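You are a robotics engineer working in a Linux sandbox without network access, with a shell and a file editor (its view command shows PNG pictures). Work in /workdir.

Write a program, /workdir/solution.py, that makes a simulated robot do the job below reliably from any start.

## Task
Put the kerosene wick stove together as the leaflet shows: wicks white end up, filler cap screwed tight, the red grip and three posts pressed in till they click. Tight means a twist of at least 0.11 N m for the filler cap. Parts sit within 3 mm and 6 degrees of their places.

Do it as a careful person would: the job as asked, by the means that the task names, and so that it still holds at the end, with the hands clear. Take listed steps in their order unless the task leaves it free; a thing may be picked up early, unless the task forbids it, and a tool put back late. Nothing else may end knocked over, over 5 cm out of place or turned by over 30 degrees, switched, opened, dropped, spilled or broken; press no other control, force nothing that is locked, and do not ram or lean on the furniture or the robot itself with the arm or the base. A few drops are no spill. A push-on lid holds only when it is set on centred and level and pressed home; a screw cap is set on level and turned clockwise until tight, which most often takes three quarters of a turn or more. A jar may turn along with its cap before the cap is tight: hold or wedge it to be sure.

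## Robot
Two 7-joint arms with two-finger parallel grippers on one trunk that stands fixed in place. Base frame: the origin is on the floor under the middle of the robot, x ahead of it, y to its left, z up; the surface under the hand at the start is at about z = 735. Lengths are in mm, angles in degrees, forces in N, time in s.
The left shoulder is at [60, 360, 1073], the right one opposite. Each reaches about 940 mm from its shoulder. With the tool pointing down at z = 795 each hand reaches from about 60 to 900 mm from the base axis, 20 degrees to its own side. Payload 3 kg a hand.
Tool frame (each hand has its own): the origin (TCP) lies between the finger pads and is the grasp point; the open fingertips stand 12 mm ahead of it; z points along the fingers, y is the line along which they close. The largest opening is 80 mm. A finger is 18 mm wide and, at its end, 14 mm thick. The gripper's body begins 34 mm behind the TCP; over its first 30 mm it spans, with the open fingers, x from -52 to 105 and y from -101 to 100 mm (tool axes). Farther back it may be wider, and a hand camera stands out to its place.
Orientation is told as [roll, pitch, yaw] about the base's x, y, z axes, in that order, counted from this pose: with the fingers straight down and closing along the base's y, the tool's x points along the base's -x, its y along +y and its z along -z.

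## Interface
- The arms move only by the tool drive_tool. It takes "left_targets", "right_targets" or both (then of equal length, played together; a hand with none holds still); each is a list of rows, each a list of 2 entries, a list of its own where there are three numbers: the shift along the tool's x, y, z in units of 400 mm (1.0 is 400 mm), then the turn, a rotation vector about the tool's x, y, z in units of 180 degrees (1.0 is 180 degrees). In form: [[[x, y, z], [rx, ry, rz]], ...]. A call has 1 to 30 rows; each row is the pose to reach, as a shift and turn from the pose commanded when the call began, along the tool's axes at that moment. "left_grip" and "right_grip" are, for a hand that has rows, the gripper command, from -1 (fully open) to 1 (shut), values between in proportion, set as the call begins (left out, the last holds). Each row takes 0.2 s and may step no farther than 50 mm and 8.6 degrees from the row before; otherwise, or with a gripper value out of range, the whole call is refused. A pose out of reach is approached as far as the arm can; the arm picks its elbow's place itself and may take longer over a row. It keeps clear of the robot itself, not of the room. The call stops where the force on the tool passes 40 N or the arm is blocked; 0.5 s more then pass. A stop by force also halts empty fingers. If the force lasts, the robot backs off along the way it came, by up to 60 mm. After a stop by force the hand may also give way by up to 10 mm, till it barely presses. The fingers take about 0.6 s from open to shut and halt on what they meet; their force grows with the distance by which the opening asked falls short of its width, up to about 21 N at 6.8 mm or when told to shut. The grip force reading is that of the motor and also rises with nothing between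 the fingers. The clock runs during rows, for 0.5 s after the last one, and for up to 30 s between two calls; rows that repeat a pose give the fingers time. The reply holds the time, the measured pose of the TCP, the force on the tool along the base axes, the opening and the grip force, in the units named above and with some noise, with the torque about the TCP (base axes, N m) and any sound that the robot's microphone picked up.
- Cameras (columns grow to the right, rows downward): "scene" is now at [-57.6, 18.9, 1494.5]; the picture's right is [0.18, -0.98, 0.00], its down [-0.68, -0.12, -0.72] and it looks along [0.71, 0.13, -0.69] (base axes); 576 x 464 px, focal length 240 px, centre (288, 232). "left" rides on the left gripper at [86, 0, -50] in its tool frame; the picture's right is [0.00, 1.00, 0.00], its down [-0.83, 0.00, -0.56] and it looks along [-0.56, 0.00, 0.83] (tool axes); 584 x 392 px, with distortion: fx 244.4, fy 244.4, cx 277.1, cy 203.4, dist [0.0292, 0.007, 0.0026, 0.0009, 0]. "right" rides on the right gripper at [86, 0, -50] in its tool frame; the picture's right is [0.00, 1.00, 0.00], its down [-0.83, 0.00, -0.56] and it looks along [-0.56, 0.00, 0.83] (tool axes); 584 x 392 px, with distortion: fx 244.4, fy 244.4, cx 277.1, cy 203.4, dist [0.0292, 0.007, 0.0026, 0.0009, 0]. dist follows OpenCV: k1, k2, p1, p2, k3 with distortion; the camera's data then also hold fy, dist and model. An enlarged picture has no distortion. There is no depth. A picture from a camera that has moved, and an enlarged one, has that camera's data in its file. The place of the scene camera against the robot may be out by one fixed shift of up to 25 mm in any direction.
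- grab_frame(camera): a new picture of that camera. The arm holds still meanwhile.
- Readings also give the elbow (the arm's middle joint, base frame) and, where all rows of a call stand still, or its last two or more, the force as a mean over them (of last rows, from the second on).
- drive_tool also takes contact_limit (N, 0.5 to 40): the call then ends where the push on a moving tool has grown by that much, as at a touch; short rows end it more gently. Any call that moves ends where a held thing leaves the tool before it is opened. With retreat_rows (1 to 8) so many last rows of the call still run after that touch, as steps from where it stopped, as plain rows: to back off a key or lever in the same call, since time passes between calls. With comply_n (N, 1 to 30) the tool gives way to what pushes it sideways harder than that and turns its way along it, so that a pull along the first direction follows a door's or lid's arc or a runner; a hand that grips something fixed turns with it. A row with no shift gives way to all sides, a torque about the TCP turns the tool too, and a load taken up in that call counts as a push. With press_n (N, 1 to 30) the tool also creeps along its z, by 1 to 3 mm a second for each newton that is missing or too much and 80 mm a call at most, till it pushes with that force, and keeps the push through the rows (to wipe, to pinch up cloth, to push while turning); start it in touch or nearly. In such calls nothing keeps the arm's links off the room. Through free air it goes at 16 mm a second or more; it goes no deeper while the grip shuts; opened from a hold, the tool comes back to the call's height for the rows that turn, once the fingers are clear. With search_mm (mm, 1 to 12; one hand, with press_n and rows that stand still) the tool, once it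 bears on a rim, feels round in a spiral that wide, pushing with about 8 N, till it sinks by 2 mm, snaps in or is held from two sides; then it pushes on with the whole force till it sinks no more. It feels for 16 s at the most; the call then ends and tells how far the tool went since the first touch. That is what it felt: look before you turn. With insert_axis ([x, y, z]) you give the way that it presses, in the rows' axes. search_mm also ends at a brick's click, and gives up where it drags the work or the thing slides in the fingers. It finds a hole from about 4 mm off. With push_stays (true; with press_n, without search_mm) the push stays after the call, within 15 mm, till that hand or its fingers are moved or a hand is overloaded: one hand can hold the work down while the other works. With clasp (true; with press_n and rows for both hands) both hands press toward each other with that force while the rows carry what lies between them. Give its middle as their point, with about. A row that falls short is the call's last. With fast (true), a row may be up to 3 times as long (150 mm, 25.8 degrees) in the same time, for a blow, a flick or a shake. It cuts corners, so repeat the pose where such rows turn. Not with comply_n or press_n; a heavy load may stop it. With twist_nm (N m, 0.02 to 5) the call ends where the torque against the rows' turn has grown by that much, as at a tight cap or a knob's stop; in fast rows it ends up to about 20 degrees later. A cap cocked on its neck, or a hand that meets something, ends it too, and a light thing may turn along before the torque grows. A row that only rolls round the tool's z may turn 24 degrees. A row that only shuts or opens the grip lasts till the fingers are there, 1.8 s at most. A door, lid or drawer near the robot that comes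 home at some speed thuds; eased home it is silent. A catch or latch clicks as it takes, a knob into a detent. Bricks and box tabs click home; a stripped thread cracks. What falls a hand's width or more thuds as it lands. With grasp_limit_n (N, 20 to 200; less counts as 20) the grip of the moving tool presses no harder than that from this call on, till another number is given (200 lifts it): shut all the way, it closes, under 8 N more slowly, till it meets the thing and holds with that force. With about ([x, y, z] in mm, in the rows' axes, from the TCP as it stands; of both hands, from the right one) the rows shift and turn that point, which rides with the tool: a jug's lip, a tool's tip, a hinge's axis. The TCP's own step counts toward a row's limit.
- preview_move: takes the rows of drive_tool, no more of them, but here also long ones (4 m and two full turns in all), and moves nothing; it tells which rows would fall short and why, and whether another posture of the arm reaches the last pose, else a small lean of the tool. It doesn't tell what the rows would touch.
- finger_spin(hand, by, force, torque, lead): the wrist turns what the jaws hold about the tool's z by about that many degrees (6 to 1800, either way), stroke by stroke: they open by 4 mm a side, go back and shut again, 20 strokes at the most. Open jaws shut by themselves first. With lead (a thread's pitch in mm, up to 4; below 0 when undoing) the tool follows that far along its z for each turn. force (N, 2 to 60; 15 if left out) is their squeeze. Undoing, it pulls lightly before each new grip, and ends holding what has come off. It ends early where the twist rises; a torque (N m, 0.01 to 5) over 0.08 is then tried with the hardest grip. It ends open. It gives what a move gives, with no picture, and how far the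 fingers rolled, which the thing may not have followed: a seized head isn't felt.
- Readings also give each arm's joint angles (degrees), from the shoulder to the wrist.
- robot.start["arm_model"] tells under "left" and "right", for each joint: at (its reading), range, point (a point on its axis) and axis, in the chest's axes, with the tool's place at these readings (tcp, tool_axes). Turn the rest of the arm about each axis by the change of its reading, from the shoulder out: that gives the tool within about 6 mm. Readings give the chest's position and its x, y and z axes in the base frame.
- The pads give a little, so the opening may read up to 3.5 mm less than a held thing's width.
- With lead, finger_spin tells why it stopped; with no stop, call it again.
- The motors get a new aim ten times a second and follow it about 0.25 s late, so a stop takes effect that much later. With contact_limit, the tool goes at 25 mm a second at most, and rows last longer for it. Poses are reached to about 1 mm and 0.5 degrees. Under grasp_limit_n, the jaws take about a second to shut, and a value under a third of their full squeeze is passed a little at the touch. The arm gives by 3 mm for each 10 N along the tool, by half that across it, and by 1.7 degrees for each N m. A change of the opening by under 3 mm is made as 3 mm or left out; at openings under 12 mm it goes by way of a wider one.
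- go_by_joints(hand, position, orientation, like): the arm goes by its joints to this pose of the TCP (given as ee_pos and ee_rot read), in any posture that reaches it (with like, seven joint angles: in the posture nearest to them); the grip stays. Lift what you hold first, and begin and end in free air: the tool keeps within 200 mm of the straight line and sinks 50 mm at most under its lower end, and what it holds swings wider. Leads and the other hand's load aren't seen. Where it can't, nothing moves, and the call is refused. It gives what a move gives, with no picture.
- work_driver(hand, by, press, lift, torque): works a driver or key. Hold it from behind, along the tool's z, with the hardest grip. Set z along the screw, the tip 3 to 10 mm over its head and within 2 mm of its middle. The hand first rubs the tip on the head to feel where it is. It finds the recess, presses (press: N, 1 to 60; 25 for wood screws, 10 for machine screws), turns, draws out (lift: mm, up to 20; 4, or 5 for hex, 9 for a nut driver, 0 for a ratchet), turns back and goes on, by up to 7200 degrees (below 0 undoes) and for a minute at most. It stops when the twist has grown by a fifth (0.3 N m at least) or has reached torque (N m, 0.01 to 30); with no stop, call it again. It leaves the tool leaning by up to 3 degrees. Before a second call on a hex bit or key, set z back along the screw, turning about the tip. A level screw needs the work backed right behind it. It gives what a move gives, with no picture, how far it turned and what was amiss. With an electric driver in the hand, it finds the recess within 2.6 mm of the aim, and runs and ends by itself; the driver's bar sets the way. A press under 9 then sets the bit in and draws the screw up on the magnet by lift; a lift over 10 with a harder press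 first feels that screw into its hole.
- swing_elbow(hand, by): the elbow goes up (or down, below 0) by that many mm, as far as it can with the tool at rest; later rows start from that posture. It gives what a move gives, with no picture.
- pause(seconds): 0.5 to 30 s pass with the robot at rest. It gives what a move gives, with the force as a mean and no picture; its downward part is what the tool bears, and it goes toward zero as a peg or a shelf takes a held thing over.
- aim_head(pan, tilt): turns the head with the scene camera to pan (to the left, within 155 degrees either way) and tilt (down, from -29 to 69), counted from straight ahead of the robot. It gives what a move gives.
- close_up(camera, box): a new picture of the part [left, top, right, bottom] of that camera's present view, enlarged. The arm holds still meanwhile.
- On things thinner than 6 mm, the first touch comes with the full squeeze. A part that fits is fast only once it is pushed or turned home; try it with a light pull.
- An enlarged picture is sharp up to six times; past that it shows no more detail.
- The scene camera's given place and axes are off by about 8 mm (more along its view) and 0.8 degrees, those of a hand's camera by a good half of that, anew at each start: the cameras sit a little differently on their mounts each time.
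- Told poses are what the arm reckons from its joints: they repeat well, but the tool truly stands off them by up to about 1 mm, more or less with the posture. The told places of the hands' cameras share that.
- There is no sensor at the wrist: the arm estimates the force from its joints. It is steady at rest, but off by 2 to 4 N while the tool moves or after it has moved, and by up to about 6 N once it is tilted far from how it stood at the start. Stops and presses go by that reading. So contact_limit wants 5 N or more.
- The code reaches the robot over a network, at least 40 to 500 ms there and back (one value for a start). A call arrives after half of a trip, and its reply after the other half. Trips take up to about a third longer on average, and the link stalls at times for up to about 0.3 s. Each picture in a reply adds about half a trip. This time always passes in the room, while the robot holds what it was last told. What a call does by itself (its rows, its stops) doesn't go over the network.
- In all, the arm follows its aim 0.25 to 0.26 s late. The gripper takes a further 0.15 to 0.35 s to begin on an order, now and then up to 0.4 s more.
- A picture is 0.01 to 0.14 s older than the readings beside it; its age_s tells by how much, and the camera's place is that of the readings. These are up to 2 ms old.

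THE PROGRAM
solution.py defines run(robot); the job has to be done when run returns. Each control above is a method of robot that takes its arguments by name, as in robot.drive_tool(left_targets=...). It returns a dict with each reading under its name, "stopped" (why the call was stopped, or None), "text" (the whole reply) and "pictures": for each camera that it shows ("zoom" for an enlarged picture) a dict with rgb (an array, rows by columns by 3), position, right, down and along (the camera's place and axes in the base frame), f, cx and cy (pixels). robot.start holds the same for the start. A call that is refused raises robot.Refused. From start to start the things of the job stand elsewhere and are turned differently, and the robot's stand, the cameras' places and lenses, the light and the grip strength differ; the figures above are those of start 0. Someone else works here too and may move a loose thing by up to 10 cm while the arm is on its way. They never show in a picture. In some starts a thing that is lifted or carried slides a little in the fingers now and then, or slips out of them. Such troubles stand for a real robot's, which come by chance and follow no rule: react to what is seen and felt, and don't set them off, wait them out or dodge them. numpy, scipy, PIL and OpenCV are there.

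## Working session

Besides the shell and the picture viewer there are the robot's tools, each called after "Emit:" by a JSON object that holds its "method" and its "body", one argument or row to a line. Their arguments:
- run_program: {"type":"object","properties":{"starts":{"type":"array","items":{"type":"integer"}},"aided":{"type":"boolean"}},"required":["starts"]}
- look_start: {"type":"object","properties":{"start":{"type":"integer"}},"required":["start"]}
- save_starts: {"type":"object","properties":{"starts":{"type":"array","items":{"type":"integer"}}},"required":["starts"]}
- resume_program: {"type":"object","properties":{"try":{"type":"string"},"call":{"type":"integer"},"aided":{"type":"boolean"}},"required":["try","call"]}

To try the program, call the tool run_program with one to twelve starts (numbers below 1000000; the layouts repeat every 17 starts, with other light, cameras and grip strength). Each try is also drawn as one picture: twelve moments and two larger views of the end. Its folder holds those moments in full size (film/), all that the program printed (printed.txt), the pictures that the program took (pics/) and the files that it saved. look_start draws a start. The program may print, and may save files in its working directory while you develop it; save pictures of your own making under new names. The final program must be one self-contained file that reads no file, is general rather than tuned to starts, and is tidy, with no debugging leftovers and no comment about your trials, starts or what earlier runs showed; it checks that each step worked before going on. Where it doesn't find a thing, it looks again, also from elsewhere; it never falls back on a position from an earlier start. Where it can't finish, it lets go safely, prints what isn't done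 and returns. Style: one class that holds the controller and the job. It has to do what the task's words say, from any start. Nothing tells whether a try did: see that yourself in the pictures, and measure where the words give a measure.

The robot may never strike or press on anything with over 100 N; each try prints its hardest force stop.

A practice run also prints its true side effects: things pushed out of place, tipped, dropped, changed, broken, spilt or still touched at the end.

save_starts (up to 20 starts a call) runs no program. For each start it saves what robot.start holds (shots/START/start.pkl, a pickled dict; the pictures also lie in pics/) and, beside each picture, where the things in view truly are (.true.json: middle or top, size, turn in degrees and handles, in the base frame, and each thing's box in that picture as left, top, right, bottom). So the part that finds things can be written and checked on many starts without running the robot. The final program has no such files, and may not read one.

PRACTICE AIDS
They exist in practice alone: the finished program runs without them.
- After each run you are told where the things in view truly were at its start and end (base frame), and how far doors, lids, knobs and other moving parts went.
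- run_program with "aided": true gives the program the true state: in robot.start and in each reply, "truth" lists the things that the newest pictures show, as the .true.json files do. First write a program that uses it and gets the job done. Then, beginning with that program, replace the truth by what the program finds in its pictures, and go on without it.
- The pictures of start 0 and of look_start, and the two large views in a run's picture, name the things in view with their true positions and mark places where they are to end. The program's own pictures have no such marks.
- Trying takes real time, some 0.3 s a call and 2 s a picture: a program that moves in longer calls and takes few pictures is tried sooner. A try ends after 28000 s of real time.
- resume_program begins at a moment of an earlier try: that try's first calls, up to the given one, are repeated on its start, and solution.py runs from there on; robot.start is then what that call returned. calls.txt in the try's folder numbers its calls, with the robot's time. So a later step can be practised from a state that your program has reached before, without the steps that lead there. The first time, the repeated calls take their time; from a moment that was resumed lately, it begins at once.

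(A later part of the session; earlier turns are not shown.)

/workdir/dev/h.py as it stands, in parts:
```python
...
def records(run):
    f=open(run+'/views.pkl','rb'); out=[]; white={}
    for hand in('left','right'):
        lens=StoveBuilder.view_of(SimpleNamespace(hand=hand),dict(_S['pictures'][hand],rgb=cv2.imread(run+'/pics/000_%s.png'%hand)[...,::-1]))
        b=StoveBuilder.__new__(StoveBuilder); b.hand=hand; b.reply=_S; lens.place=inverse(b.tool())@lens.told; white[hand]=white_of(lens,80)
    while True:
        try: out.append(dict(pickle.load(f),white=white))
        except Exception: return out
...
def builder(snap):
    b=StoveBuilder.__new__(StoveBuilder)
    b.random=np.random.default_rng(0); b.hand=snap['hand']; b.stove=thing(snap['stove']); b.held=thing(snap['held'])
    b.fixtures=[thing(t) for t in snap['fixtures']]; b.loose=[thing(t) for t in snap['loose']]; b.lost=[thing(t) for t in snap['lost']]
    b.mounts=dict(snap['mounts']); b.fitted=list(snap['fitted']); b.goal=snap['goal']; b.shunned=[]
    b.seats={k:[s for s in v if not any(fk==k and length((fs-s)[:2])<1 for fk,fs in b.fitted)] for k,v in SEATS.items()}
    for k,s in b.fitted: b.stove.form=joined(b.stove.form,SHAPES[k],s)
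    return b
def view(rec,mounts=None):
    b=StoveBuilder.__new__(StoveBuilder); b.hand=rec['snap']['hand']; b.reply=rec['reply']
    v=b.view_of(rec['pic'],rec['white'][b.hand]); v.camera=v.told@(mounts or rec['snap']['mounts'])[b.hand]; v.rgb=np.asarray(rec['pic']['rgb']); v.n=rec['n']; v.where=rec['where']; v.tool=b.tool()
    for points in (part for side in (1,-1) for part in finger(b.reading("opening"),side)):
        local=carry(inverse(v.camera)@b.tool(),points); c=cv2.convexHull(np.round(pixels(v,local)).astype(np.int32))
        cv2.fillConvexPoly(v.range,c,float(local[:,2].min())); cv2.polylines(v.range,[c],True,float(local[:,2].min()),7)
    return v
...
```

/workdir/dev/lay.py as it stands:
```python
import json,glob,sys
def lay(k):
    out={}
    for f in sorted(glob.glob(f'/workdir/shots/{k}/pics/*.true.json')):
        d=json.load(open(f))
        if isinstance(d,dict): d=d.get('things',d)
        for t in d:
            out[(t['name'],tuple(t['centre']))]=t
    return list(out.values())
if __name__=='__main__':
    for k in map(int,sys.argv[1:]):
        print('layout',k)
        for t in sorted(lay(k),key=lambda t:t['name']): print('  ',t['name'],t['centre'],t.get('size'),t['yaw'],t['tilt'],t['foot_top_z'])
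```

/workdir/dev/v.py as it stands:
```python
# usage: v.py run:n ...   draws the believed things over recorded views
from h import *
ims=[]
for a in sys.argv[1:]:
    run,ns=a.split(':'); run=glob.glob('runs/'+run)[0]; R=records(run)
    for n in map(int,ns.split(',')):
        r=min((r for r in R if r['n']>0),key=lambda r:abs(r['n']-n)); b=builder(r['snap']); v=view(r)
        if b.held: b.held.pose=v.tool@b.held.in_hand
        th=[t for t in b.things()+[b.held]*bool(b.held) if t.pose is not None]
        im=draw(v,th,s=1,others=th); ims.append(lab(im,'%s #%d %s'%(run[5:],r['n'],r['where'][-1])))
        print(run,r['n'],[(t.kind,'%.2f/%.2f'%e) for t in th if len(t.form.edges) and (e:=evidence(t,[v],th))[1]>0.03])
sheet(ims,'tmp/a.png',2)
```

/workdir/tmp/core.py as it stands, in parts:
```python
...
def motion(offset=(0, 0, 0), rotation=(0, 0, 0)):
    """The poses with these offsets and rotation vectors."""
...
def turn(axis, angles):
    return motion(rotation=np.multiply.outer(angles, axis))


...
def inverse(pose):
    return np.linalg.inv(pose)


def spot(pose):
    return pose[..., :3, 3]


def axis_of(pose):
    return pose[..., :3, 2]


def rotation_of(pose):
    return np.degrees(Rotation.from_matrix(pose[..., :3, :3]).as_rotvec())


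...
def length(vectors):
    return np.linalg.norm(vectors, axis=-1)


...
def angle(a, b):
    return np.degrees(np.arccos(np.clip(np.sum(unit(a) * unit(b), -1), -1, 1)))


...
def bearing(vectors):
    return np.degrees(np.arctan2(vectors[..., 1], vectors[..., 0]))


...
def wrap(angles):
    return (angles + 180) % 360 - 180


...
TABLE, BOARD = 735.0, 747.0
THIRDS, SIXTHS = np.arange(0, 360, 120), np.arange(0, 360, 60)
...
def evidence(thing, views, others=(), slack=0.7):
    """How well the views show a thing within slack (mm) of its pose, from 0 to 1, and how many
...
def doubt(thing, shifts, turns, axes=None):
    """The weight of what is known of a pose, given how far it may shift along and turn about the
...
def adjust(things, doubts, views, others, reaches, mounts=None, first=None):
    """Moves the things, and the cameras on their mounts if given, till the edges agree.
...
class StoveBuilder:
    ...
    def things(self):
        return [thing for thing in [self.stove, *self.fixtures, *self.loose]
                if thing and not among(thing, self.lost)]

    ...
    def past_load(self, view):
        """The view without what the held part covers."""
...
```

```bash
cd /workdir && cat > dev/s0.py <<'EOF'
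# replay of the stove's tracking on recorded views
from h import *
import re
TRUE={'021_start34':[(824,57),(700,133),(696,-13)],'021_start18':[(823,125),(697,196),(698,51)],'021_start25':[(872,114),(749,192),(743,46)],
'021_start36':[(777,79),(650,150),(652,4)],'021_start40':[(773,113),(645,182),(649,36)]}
def true_pose(run):
    p=np.array(TRUE[run],float); c=p.mean(0); yaw=np.mean(wrap(bearing(p-c)-THIRDS)); return motion((*c,BOARD))@turn(Z,yaw)
def cases(run):
    ns={int(m) for m in re.findall(r'refit #(\d+) tank',open('runs/%s/log.txt'%run).read())}
    out=[]
    for r in records('runs/'+run):
        if r['n'] in ns:
            b=builder(r['snap']); b.reply=r['reply']; v=b.past_load(view(r)); out.append((r['n'],b,v))
    return out
if __name__=='__main__':
  for run in sys.argv[1:]:
    T=true_pose(run); print(run,spot(T),bearing(T[:,0]))
    for n,b,v in cases(run):
        s=b.stove
        if length(spot(s.pose)-spot(T))>30: continue
        res=[]
        for y in (0,-4,4):
            s.pose=T@turn(Z,y); others=b.things()
            adjust([s],[doubt(s,(3,3,.01),(.01,.01,.15))],[v],others,(3,1.5,.8))
            e=evidence(s,[v],others); d=inverse(T)@s.pose
            res.append('%5.1f %5.1f y%5.1f e%.2f*%3d=%3d'%(*spot(d)[:2],bearing(d[:,0]),e[0],e[1]*len(s.form.edges),e[0]*e[1]*len(s.form.edges)))
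        print(n,b.hand[0],v.where[-2][:5],'t%2.0f'%angle(axis_of(v.tool),-Z),' | '.join(res))
EOF
python dev/s0.py 021_start40 021_start25
```

```text
021_start40 [689.   110.33 747.  ] 1.6936202217888954
105 l leave t 0   0.9  -2.1 y  0.0 e0.39*323=125 |   1.4  -1.0 y -4.0 e0.25*324= 80 |   0.5  -0.9 y  3.9 e0.32*331=106
117 r put t45  -1.7  -3.3 y  0.0 e0.45*271=121 |  -2.6  -4.1 y -4.0 e0.44*256=111 |  -1.5  -3.2 y  4.0 e0.41*275=112
134 l put t 5   1.0  -2.1 y  0.0 e0.39*331=129 |   0.6  -1.0 y -3.9 e0.28*329= 91 |   0.4  -1.9 y  4.0 e0.29*325= 94
143 l appro t 5   0.2  -2.1 y  0.0 e0.39*339=133 |   0.3  -1.4 y -3.8 e0.33*344=115 |  -0.2  -1.4 y  4.0 e0.24*342= 81
152 l leave t 5   0.6  -2.0 y  0.0 e0.38*339=129 |   0.4  -1.4 y -3.8 e0.33*343=113 |  -0.1  -1.5 y  4.0 e0.24*343= 83
160 l put t25   1.6  -2.4 y -0.0 e0.41*385=156 |   1.3  -1.4 y -3.9 e0.32*394=126 |   1.7  -1.3 y  3.9 e0.32*392=127
168 l appro t 0   0.3  -1.7 y -0.0 e0.33*367=122 |   0.2  -0.9 y -3.9 e0.27*385=102 |   0.3  -1.5 y  3.9 e0.28*366=101
175 l leave t 1   0.4  -1.5 y -0.1 e0.35*506=174 |   0.4  -1.2 y -4.0 e0.26*504=131 |   0.5  -1.8 y  3.8 e0.33*502=163
183 l put t40   1.1  -1.4 y  0.0 e0.32*550=174 |   1.0  -1.0 y -3.9 e0.27*547=149 |   0.5  -0.5 y  3.8 e0.29*555=161
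197 r put t45   0.1  -4.7 y -0.0 e0.44*549=241 |  -0.3  -2.7 y -4.0 e0.33*547=177 |  -0.6  -2.1 y  4.0 e0.38*544=205
238 l put t 1   0.1   0.1 y -0.1 e0.60*543=326 |   0.1   0.0 y -3.8 e0.42*544=231 |   0.1   0.1 y  3.8 e0.41*552=226
260 r put t 5  -0.1   0.6 y -0.0 e0.64*559=358 |  -0.2   0.4 y -3.8 e0.42*556=234 |  -0.3   0.4 y  3.8 e0.44*550=244
276 l put t30   0.6  -0.1 y -0.0 e0.55*513=282 |   0.7  -0.1 y -3.9 e0.37*513=188 |   0.4   0.3 y  3.9 e0.38*513=192
289 l put t35   0.7  -0.3 y -0.0 e0.55*563=311 |   0.6  -0.3 y -3.8 e0.41*558=228 |   0.7  -0.3 y  3.8 e0.41*560=227
305 r put t30  -0.2   1.1 y  0.1 e0.58*636=369 |   0.1   0.6 y -3.7 e0.32*636=202 |  -0.5   1.0 y  3.7 e0.41*633=257
319 l put t 0   0.1   0.0 y -0.0 e0.55*510=281 |  -0.0   0.1 y -3.8 e0.32*515=162 |   0.0  -0.1 y  3.8 e0.33*510=169
333 r put t 1   0.1   0.7 y -0.1 e0.53*252=134 |   0.4   0.4 y -3.9 e0.35*252= 89 |  -0.2   0.7 y  3.9 e0.32*250= 81
345 r put t10  -0.4   0.5 y  0.0 e0.55*102= 56 |   0.7   0.4 y -4.0 e0.21*104= 22 |  -0.1   0.4 y  4.0 e0.18*107= 19
359 l put t 0   0.8   0.7 y -0.1 e0.56*299=166 |   0.5   1.0 y -3.9 e0.46*297=137 |   0.8   0.8 y  4.0 e0.46*291=134
372 r put t 0  -0.6   0.6 y -0.0 e0.47*237=111 |  -0.7   0.4 y -3.9 e0.33*242= 79 |  -1.0   0.8 y  4.0 e0.38*237= 89
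380 r appro t 0  -0.5   0.6 y  0.0 e0.49*321=157 |  -0.6   1.0 y -4.0 e0.38*307=116 |  -0.6   0.6 y  4.0 e0.36*317=114
388 r leave t 0  -0.5   0.7 y  0.1 e0.48*328=155 |  -0.7   1.1 y -4.0 e0.38*313=120 |  -0.6   0.6 y  3.9 e0.35*322=111
400 l put t10  -0.4   0.7 y -0.0 e0.55*157= 86 |  -0.1   0.6 y -4.0 e0.56*157= 88 |  -0.1   0.6 y  4.0 e0.56*155= 86
423 l put t 0  -1.0   1.4 y -0.0 e0.56*195=108 |  -1.1   1.6 y -4.0 e0.45*195= 89 |  -1.1   1.6 y  4.0 e0.42*211= 87
445 l put t 5   0.1   1.0 y  0.1 e0.63*172=108 |  -0.2   1.0 y -4.0 e0.44*174= 77 |  -0.1   0.9 y  4.0 e0.47*173= 82
468 l put t15  -1.6  -0.3 y -0.0 e0.57*147= 83 |  -1.5  -0.3 y -4.0 e0.58*148= 85 |  -1.5  -0.3 y  4.0 e0.58*147= 85
489 l put t 0  -0.3   0.2 y -0.1 e0.53*416=222 |  -0.3   0.1 y -4.0 e0.45*411=186 |  -0.3   0.2 y  4.0 e0.46*423=193
498 l appro t 0   0.5   0.5 y -0.1 e0.54*407=221 |   0.3   0.8 y -4.0 e0.47*412=192 |   0.3   0.7 y  3.9 e0.49*391=193
506 l leave t 0   0.5   0.7 y -0.1 e0.53*407=216 |   0.5   1.0 y -4.0 e0.46*410=190 |   0.5   0.9 y  4.0 e0.48*388=188
515 l put t25  -0.7   1.3 y  0.0 e0.59*113= 66 |  -0.6   1.4 y -4.0 e0.57*108= 61 |  -0.5   1.5 y  4.0 e0.59*109= 63
541 l put t10   0.7   0.8 y  0.1 e0.56*173= 96 |   0.1   1.1 y -4.0 e0.35*175= 61 |   0.0   1.0 y  4.0 e0.44*157= 69
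548 l appro t10   0.5   0.9 y  0.1 e0.54*271=146 |   0.3   1.1 y -4.0 e0.40*274=109 |   0.2   1.1 y  4.0 e0.45*253=113
556 l leave t11  -0.0   0.9 y  0.1 e0.54*261=141 |  -0.1   1.0 y -4.0 e0.41*258=105 |  -0.1   1.0 y  4.0 e0.46*240=111
566 l put t 1   0.5   0.4 y -0.1 e0.46*397=183 |  -0.1   0.8 y -4.0 e0.39*408=158 |   0.2   0.3 y  4.0 e0.35*415=145
021_start25 [788.   117.33 747.  ] -2.3129447426474217
102 l leave t30   1.9  -2.0 y  0.1 e0.48*531=254 |   2.1  -1.4 y -3.9 e0.37*528=193 |   2.1  -1.4 y  3.8 e0.42*535=223
110 l put t21   1.0  -1.4 y  0.1 e0.53*266=139 |   1.1  -0.7 y -4.0 e0.38*257= 96 |  -0.5  -1.6 y  4.0 e0.43*268=116
120 l appro t15   0.4  -1.6 y  0.1 e0.59*311=182 |   0.4  -1.0 y -3.9 e0.37*307=113 |   0.2  -2.1 y  3.9 e0.48*322=155
129 l leave t15   1.0  -1.2 y  0.1 e0.47*308=145 |   0.7  -0.8 y -3.9 e0.33*306=101 |   0.5  -1.4 y  4.0 e0.37*322=119
137 l put t 0   1.1  -2.1 y  0.1 e0.48*228=108 |   0.2  -1.0 y -4.0 e0.23*225= 52 |   0.6  -0.4 y  3.9 e0.37*229= 84
144 l appro t 0   1.6  -2.1 y  0.1 e0.60*419=251 |   1.1  -1.2 y -3.9 e0.35*433=151 |   1.8  -1.7 y  3.8 e0.49*422=205
153 l leave t 1   0.9  -2.2 y  0.2 e0.58*427=248 |   0.5  -1.3 y -3.9 e0.34*443=150 |   1.1  -1.8 y  3.8 e0.49*434=212
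161 l put t 0   0.7  -2.1 y  0.2 e0.52*431=225 |   0.7  -1.3 y -4.0 e0.24*432=105 |   0.1  -1.3 y  3.8 e0.44*430=188
174 l put t20   1.0  -1.9 y  0.2 e0.53*546=288 |   0.7  -0.8 y -3.9 e0.30*548=163 |   0.5  -1.3 y  3.8 e0.47*541=251
186 l put t25   0.8  -2.4 y  0.3 e0.55*499=272 |   0.6  -1.1 y -3.9 e0.31*509=159 |   0.6  -2.1 y  3.9 e0.50*489=243
199 l put t30   0.9  -2.2 y  0.3 e0.50*522=262 |   0.6  -0.9 y -3.9 e0.25*520=130 |   0.8  -1.4 y  3.8 e0.43*521=226
212 l put t25   1.0  -2.0 y  0.3 e0.45*539=242 |  -0.0  -0.9 y -3.9 e0.24*532=129 |   0.3  -1.6 y  3.9 e0.39*531=207
242 l put t20   0.5  -2.5 y  0.3 e0.52*551=285 |   0.0  -1.5 y -3.9 e0.25*544=134 |   0.1  -2.1 y  3.8 e0.42*567=235
256 l put t15   0.7  -1.7 y  0.2 e0.44*505=223 |  -0.5  -0.8 y -4.0 e0.22*505=108 |   0.3  -1.5 y  3.8 e0.41*496=204
269 r put t30   0.3  -1.8 y -0.0 e0.52*109= 56 |   0.6  -0.3 y -4.0 e0.40*104= 41 |   0.1  -1.8 y  4.0 e0.29*119= 34
301 r put t35   0.1   0.5 y  0.0 e0.45* 67= 30 |   1.1  -0.3 y -4.0 e0.20* 67= 13 |   0.8  -0.8 y  4.0 e0.17* 85= 14
316 l put t10  -1.0   0.4 y -0.0 e0.52*309=160 |  -1.0   0.3 y -4.0 e0.43*313=133 |  -1.0   0.4 y  4.0 e0.45*308=137
329 r put t15  -2.2  -1.2 y  0.1 e0.53*277=147 |  -1.6  -0.8 y -4.0 e0.40*276=110 |  -1.7  -0.8 y  4.0 e0.39*286=111
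339 l appro t 5  -1.1   0.7 y -0.0 e0.63*197=123 |  -1.0   0.7 y -4.0 e0.61*198=120 |  -1.0   0.7 y  4.0 e0.62*198=122
348 l put t 5  -1.2   0.2 y -0.1 e0.55*190=105 |  -0.9  -0.0 y -4.0 e0.42*185= 77 |  -1.0   0.1 y  4.0 e0.38*194= 74
361 l appro t 1  -0.6   0.8 y -0.1 e0.57*274=157 |  -0.5   0.6 y -4.0 e0.51*268=136 |  -0.5   0.6 y  4.0 e0.49*279=137
369 l leave t 0   0.0   0.5 y -0.1 e0.58*268=156 |   0.2   0.1 y -4.0 e0.53*260=137 |   0.2   0.1 y  4.0 e0.49*273=134
393 r put t15  -0.6  -1.0 y -0.1 e0.52*305=159 |  -0.3  -1.0 y -4.0 e0.40*303=121 |  -0.4  -1.0 y  3.9 e0.35*317=111
402 l appro t 5   0.5   0.9 y  0.0 e0.64*194=123 |   0.5   0.9 y -4.0 e0.62*195=121 |   0.5   0.9 y  4.0 e0.62*195=121
411 l leave t 5   0.5   0.4 y  0.0 e0.64*203=130 |   0.5   0.4 y -4.0 e0.60*202=121 |   0.5   0.4 y  4.0 e0.62*203=125
420 l put t30   0.4  -0.0 y -0.0 e0.64* 99= 63 |   0.4  -0.0 y -4.0 e0.68*100= 67 |   0.4  -0.0 y  4.0 e0.67* 97= 64
446 l put t35   0.4   0.2 y  0.0 e0.67*120= 80 |  -0.0  -0.1 y -4.0 e0.47*122= 56 |   0.2   0.2 y  4.0 e0.45*136= 61
472 l put t35   0.2   0.8 y -0.0 e0.54* 61= 32 |   0.5   0.8 y -4.0 e0.36* 58= 21 |   1.1   0.2 y  4.0 e0.33* 70= 22
482 l appro t20  -0.5   0.8 y  0.1 e0.56*165= 93 |  -0.6   0.5 y -4.0 e0.41*162= 66 |  -1.0   1.0 y  4.0 e0.44*162= 70
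491 l leave t21  -0.1   0.4 y  0.1 e0.53*166= 87 |  -0.3   0.4 y -4.0 e0.39*160= 61 |  -0.4   0.7 y  4.0 e0.42*162= 67
501 l put t10   0.2   0.3 y -0.1 e0.47*431=201 |   0.5   0.1 y -4.0 e0.35*436=152 |  -0.1  -0.2 y  4.0 e0.38*432=164
```

```bash
cd /workdir && grep -v "restore" runs/021_start25/log.txt | cut -c1-250 | awk '$1>=635 && $1<=920'; python dev/v.py 021_start25:263,269,277,339 021_start46:165 021_start36:110 021_start40:242 021_start36:192
```

```text
  635  117     refit #264 wide sleeve [918.3 -286.6 747.1|t0@-57] d[0.5 0.  0.1] a0.4 ev0.68/0.52
  639  117     lower gap -0.3 err[0.5 0.6] F[-0.7  1.   1.6]
  647  118    refit_held #269 wide sleeve d[-1.3  0.  -0.7] a1.1 rot[ 0.  -1.1  0. ] ev0.31/0.23 op3.4
  647  118    refit #269 tank [788.2 113.2 747.0|t0@145] d[-0.3 -1.4 -0. ] a0.1 ev0.62/0.11
  652  118     call #271 drive_tool  [783.9  63.  889.6] F[-0.9  0.3 -0.5] op3.4 stopped in row 9 (right hand): touch
  654  118     call #272 drive_tool  [782.4  63.8 889.2] F[-3.4  1.1 -0.3] op3.4 stopped in row 3 (right hand): touch
  654  118    lower gap 11.8 err[-0.9  0.6] F[-3.4  1.1 -0.3]
  672  118    call #273 drive_tool {'press_n': 8, 'search_mm': 4} [780.5  66.9 878.5] F[1.4 4.4 7.2] op3.4 the right tool went since the first touch: [-1.6, 3.3, -0.6]
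  678  118    refit #278 wide sleeve [789.4 112.2 797.1|t2@141] d[ 0.1 -0.1  0.1] a1.9 ev0.52/0.53
  678  118   accept wide sleeve [ 0.  0. 50.] off[ 1.3 -1.   0.1]
  678  120   checked #279 right drum cost11.1 grasp[  0.   63.7 110. ] t35 pick[902 -190 857|t35@-24 r94 s691] put[782 50 907|t35@-6 r95 s658] 
  684  120     refit #281 drum [929.5 -131.7 746.9|t0@-68] d[ 0.6 -0.1 -0.1] a0.4 ev0.78/0.47
  689  120     lower gap -0.3 err[ 0.2 -0.6] F[-1.   1.2  1.8]
  697  121    refit_held #287 drum d[ 0.7 -0.3  0.4] a0.3 rot[0.1 0.3 0. ] ev0.40/0.22 op2.9
  697  121     lose tank [788.2 113.2 747.0|t0@145]
  697  121     !! refit RuntimeError("the tank isn't where it was expected")
  718  121   recognise #298 views3 near[788.2 113.2 762. ] lost['tank']
  718  137   checked #299 right drum cost3.3 grasp[ -0.2  63.8 109.7] t35 pick- put[767 55 906|t35@-17 r81 s662] 
  740  137    refit_held #301 drum d[-0.1 -0.6 -0.5] a0.4 rot[ 0.2 -0.3  0.2] ev0.48/0.22 op2.9
  740  137    refit #301 tank [786.8 117.8 747.0|t0@-148] d[ 1.   0.9 -0. ] a0.9 ev0.46/0.09
  745  137    lower gap 2.4 err[-1.   0.3] F[-4.3  0.4  4.2]
  748  138    refit #306 drum [786.7 116.4 796.8|t0@-21] d[ 0.6 -1.3 -0.2] a0.6 ev0.74/0.47
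  748  138   accept drum [ 0.  0. 50.] off[ 0.1 -1.3 -0.2]
  758  138   checked #309 left spreader cost1.7 grasp[ 0.  0. 26.] t10 pick[718 285 773|t10@-10 r41 s551] put[786 117 899|t10@-17 r46 s643] 
  762  138     refit #311 spreader [719.2 285.8 746.9|t1@-33] d[ 1.4  0.4 -0. ] a0.5 ev0.66/0.95
  766  138     lower gap -0.0 err[-0.   0.4] F[-0.8 -2.5  1.1]
  773  139    refit_held #316 spreader d[0.3 0.1 0.4] a0.5 rot[-0.1  0.5  0. ] ev0.56/0.51 op14.8
  773  139    refit #316 tank [786.9 118.1 747.0|t0@-147] d[ 0.1  0.3 -0. ] a0.7 ev0.53/0.47
  776  139    lower gap 1.4 err[-0.1  0.4] F[ 0.6 -1.9  2.5]
  780  139    refit #320 spreader [788.2 117.8 872.9|t0@-119] d[ 1.8 -0.1 -0.1] a0.2 ev0.74/0.95
  780  139   accept spreader [  0.   0. 126.] off[ 1.7  0.  -0.1]
  786  140   checked #322 right post cost1.9 grasp[  0.    0.  112.8] t15 pick[777 -216 860|t15@35 r-20 s598] put[742 47 909|t15@52 r-21 s658] 
  791  140     refit #324 post [776.8 -215.7 747.0|t0@83] d[-0.1  0.6 -0. ] a0.1 ev0.66/0.53
  795  140     lower gap -0.2 err[ 0.3 -0.1] F[-0.3  0.5  1.5]
  802  140    refit_held #329 post d[ 0.8  0.  -0.6] a0.5 rot[-0.1  0.5  0. ] ev0.61/0.48 op13.3
  802  140    refit #329 tank [785.9 116.5 747.0|t0@-147] d[-1.  -1.6 -0. ] a0.1 ev0.55/0.39
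  806  141    lower gap 3.4 err[ 0.8 -0.3] F[-1.6  1.3  7.6]
  812  141    refit #335 post [741.2 44.4 796.7|t1@52] d[1.  0.6 0.1] a1.5 ev0.61/0.59
  819  141    checked #337 left  cost0.7 grasp[  0.    0.  108.8] t5 pick- put[741 45 905|t5@43 r-66 s656] 
  826  141     refit #339 tank [786.9 118.0 747.0|t0@-150] d[ 1.   1.5 -0. ] a3.3 ev0.61/0.28
  826  141     !! approach RuntimeError('there is no room for the hand at the tank')
  826  141   checked #340 left post cost1.2 grasp[  0.    0.  108.8] t5 pick[743 46 906|t4@52 r-57 s661] put[751 194 906|t5@97 r-20 s631] 
  828  142     refit #342 post [741.3 45.3 796.7|t1@-157] d[-1.3 -0.5 -0. ] a1.7 ev0.59/0.52
  833  142     lower gap -0.3 err[0.  0.6] F[-0.3 -2.1  1.3]
  841  142    refit_held #348 post d[ 0.7  0.5 -1. ] a0.6 rot[-0.3  0.6 -0. ] ev0.65/0.48 op13.3
  841  142    refit #348 tank [787.1 117.8 747.0|t0@-148] d[ 0.2 -0.2 -0. ] a1.8 ev0.52/0.26
  844  142     call #350 drive_tool  [748.  193.1 920.7] F[ 2.  -1.8 -0.9] op13.3 stopped in row 5 (left hand): touch
  846  142     call #351 drive_tool  [748.3 193.3 919.6] F[ 1.4 -1.8  0.5] op13.3 stopped in row 2 (left hand): touch
  846  142    lower gap 16.7 err[-0.4 -0.2] F[ 1.4 -1.8  0.5]
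  864  142    call #352 drive_tool {'press_n': 8, 'search_mm': 4} [748.6 193.9 903.7] F[-1.8 -0.1  8.5] op13.3 the left tool went since the first touch: [-0.2, -0.1, -1.3]
  870  142    refit #357 post [748.4 193.0 797.1|t1@-112] d[-1.2 -0.9  0. ] a1.0 ev0.57/0.62
  870  142    checked #358 left  cost0.9 grasp[  0.    0.  119.8] t0 pick- put[749 192 917|t0@32 r-10 s622] 
  874  143     refit #361 tank [787.8 118.3 747.0|t0@-148] d[0.6 0.5 0. ] a0.7 ev0.58/0.38
  878  143     lower gap -0.3 err[-0.6 -0.4] F[-0.8 -0.9  0.9]
  881  143    call #364 drive_tool {'press_n': 24} [749.  191.9 915.4] F[-7.3  0.8 23.1] op13.0 heard: snap
  888  143    accept post [-42.   72.7  50. ] off[-0.6  0.2  0. ]
  888  143    refit #369 tank [788.3 118.0 747.0|t0@-148] d[ 0.5 -0.3  0. ] a0.1 ev0.59/0.40
  893  143   checked #371 right post cost1.9 grasp[  0.    0.  112.8] t15 pick[777 -171 860|t15@36 r-22 s607] put[742 47 909|t15@52 r-22 s659] 
  898  144     refit #373 post [777.0 -170.7 747.0|t0@131] d[-0.   0.3 -0. ] a0.1 ev0.60/0.55
  902  144     lower gap -0.1 err[ 0.2 -0.5] F[-1.6 -0.7 -0.1]
  905  144     call #376 drive_tool  [ 776.9 -171.2  939.3] F[-1.3  0.1  0.9] op0.0 stopped in row 6 (right hand): the held thing left the tool; the commanded pose is now the measured one
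  905  144     lose post [776.9 -171.0 826.6|t0@-54]
  905  144     !! travel RuntimeError('the post slipped out of the fingers')
runs/021_start25 264 [('drum', '0.58/0.04'), ('wide sleeve', '0.70/0.52')]
runs/021_start25 269 [('tank', '0.42/0.24'), ('racks', '0.77/0.94'), ('drum', '0.65/0.37'), ('post', '0.55/0.29'), ('wide sleeve', '0.29/0.24')]
runs/021_start25 278 [('tank', '0.22/0.38'), ('racks', '0.73/0.87'), ('drum', '0.68/0.33'), ('spreader', '0.47/0.81'), ('post', '0.53/0.16'), ('wide sleeve', '0.43/0.52')]
runs/021_start25 339 [('tank', '0.35/0.28'), ('racks', '0.73/0.84'), ('post', '0.45/0.53'), ('post', '0.45/0.43'), ('post', '0.34/0.52')]
runs/021_start46 165 [('tank', '0.50/0.16'), ('racks', '0.48/0.68'), ('drum', '0.50/0.06'), ('spreader', '0.35/0.06'), ('post', '0.32/0.16'), ('post', '0.30/0.17'), ('post', '0.29/0.17'), ('filler cap', '0.43/0.77'), ('wick', '0.12/0.62'), ('wick', '0.27/0.79'), ('wick', '0.37/0.64'), ('wick', '0.12/0.10'), ('wick', '0.54/0.19'), ('wide sleeve', '0.28/0.11')]
runs/021_start36 110 [('tank', '0.13/0.05'), ('racks', '0.32/0.57'), ('drum', '0.08/0.11'), ('wide sleeve', '-0.04/0.18'), ('pan support', '0.26/0.27'), ('narrow sleeve', '0.39/0.32'), ('spreader', '0.31/0.94'), ('post', '0.08/0.45'), ('post', '0.01/0.45'), ('post', '0.03/0.45'), ('wick', '0.14/0.31'), ('wick', '0.24/0.64'), ('wick', '0.22/0.53'), ('wick', '0.02/0.40'), ('wick', '0.16/0.60'), ('red grip', '0.41/0.76'), ('wick', '0.12/0.79'), ('filler cap', '0.56/0.77')]
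runs/021_start40 242 [('tank', '0.60/0.75'), ('racks', '0.64/0.83'), ('drum', '0.77/0.03'), ('wick', '0.47/0.79'), ('wick', '0.20/0.64'), ('wick', '0.35/0.66'), ('wick', '0.43/0.59')]
runs/021_start36 192 [('tank', '0.44/0.78'), ('racks', '0.35/0.45'), ('drum', '0.53/0.17'), ('post', '0.22/0.45'), ('post', '0.34/0.21'), ('post', '0.38/0.21'), ('wick', '0.23/0.12'), ('wick', '0.52/0.24'), ('wick', '0.33/0.36'), ('wick', '0.54/0.36')]
```

View /workdir/tmp/a.png

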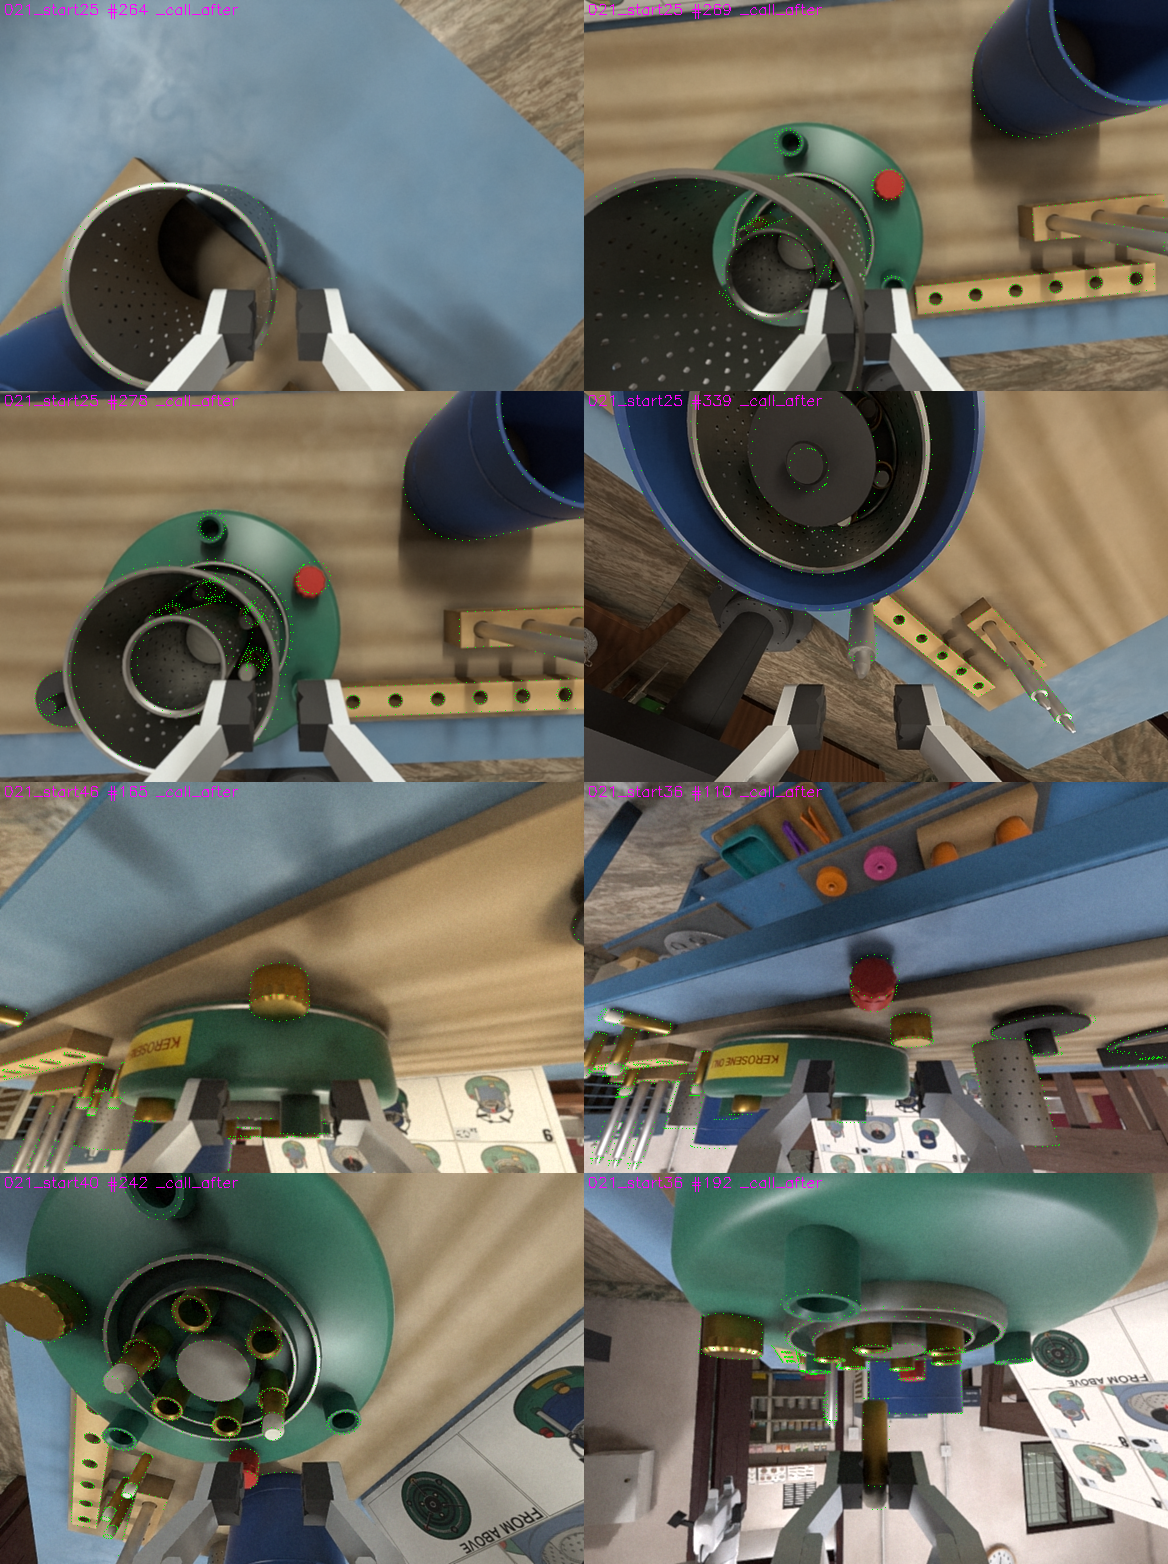

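```bash
cd /workdir && cat > dev/j1.py <<'EOF'
from h import *
for run in sys.argv[1:]:
    L={'left':[],'right':[]}
    for r in records('runs/'+run):
        if r['n']<0 or 'look' in r['where']: continue
        v=view(r); L[v.hand].append((r,inverse(v.tool)@v.told,v))
    for h,l in L.items():
        if not l: continue
        m=np.median([x[1] for x in l],0)
        d=np.array([np.r_[length(spot(x[1]-m)),length(rotation_of(inverse(m)@x[1]))] for x in l])
        print(run,h,len(l),np.percentile(d,[50,90,100],axis=0).T, [(x[0]['n'],e.round(2).tolist(),x[0]['pic'].get('age_s')) for x,e in zip(l,d) if e[1]>0.3 or e[0]>0.7])
EOF
python dev/j1.py 021_start46 021_start36 021_start25 021_start40
```

```text
021_start46 left 22 [[0.44 0.67 0.99]
 [0.07 0.09 0.31]] [(140, [0.51, 0.31], 0.019), (190, [0.99, 0.08], 0.028), (205, [0.76, 0.01], 0.044)]
021_start36 left 58 [[0.54 1.   1.52]
 [0.06 0.09 0.12]] [(131, [1.17, 0.08], 0.102), (135, [1.11, 0.06], 0.125), (144, [0.92, 0.03], 0.114), (174, [0.86, 0.08], 0.113), (187, [1.17, 0.11], 0.097), (192, [0.74, 0.09], 0.103), (201, [0.74, 0.09], 0.123), (210, [0.72, 0.05], 0.13), (214, [1.52, 0.06], 0.101), (220, [0.73, 0.09], 0.114), (225, [0.87, 0.06], 0.109), (228, [0.95, 0.07], 0.103), (241, [1.17, 0.08], 0.104), (246, [0.78, 0.04], 0.101), (312, [0.71, 0.07], 0.111), (318, [1.02, 0.05], 0.128), (322, [0.72, 0.06], 0.129), (384, [0.72, 0.04], 0.109), (437, [0.96, 0.07], 0.115), (446, [0.99, 0.1], 0.101)]
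021_start36 right 21 [[0.45 0.69 0.92]
 [0.07 0.12 0.18]] [(294, [0.92, 0.03], 0.121), (365, [0.71, 0.06], 0.125)]
021_start25 left 64 [[0.56 1.21 1.7 ]
 [0.08 0.12 0.17]] [(83, [1.26, 0.13], 0.047), (88, [1.1, 0.08], 0.021), (193, [1.05, 0.03], 0.02), (203, [1.07, 0.05], 0.034), (236, [0.75, 0.07], 0.039), (339, [1.7, 0.14], 0.017), (342, [1.4, 0.12], 0.048), (357, [1.26, 0.05], 0.018), (369, [0.89, 0.17], 0.018), (402, [1.16, 0.12], 0.027), (411, [1.23, 0.1], 0.045), (440, [1.21, 0.05], 0.044), (446, [1.14, 0.11], 0.046), (454, [0.97, 0.11], 0.035), (467, [1.19, 0.05], 0.032), (472, [1.63, 0.09], 0.031), (479, [1.15, 0.08], 0.041), (482, [1.2, 0.11], 0.043), (491, [0.89, 0.09], 0.022)]
021_start25 right 17 [[0.59 1.49 1.89]
 [0.08 0.11 0.12]] [(269, [1.59, 0.1], 0.036), (278, [1.43, 0.07], 0.022), (281, [0.86, 0.1], 0.039), (287, [1.89, 0.11], 0.046), (301, [1.25, 0.08], 0.046), (306, [0.97, 0.07], 0.032), (388, [0.72, 0.09], 0.047)]
021_start40 left 63 [[0.51 1.1  1.58]
 [0.06 0.09 0.15]] [(155, [0.78, 0.02], 0.101), (175, [1.41, 0.03], 0.117), (183, [0.77, 0.08], 0.127), (242, [0.81, 0.05], 0.107), (270, [0.71, 0.1], 0.115), (284, [0.88, 0.15], 0.128), (314, [0.94, 0.07], 0.125), (319, [0.81, 0.07], 0.108), (323, [0.84, 0.03], 0.104), (354, [0.94, 0.05], 0.101), (359, [1.58, 0.12], 0.128), (363, [1.02, 0.08], 0.104), (423, [0.8, 0.06], 0.122), (440, [1.12, 0.07], 0.112), (445, [1.32, 0.02], 0.118), (498, [0.97, 0.04], 0.12), (506, [1.1, 0.11], 0.112), (535, [1.29, 0.04], 0.119), (541, [1.08, 0.01], 0.101), (545, [1.11, 0.06], 0.12), (548, [1.02, 0.05], 0.103), (556, [0.92, 0.07], 0.125), (560, [0.98, 0.06], 0.114)]
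021_start40 right 23 [[0.42 0.94 1.06]
 [0.07 0.12 0.15]] [(117, [0.97, 0.07], 0.116), (124, [0.7, 0.07], 0.107), (197, [1.06, 0.14], 0.119), (255, [0.85, 0.07], 0.122), (298, [0.96, 0.07], 0.096), (333, [0.8, 0.08], 0.12)]
```

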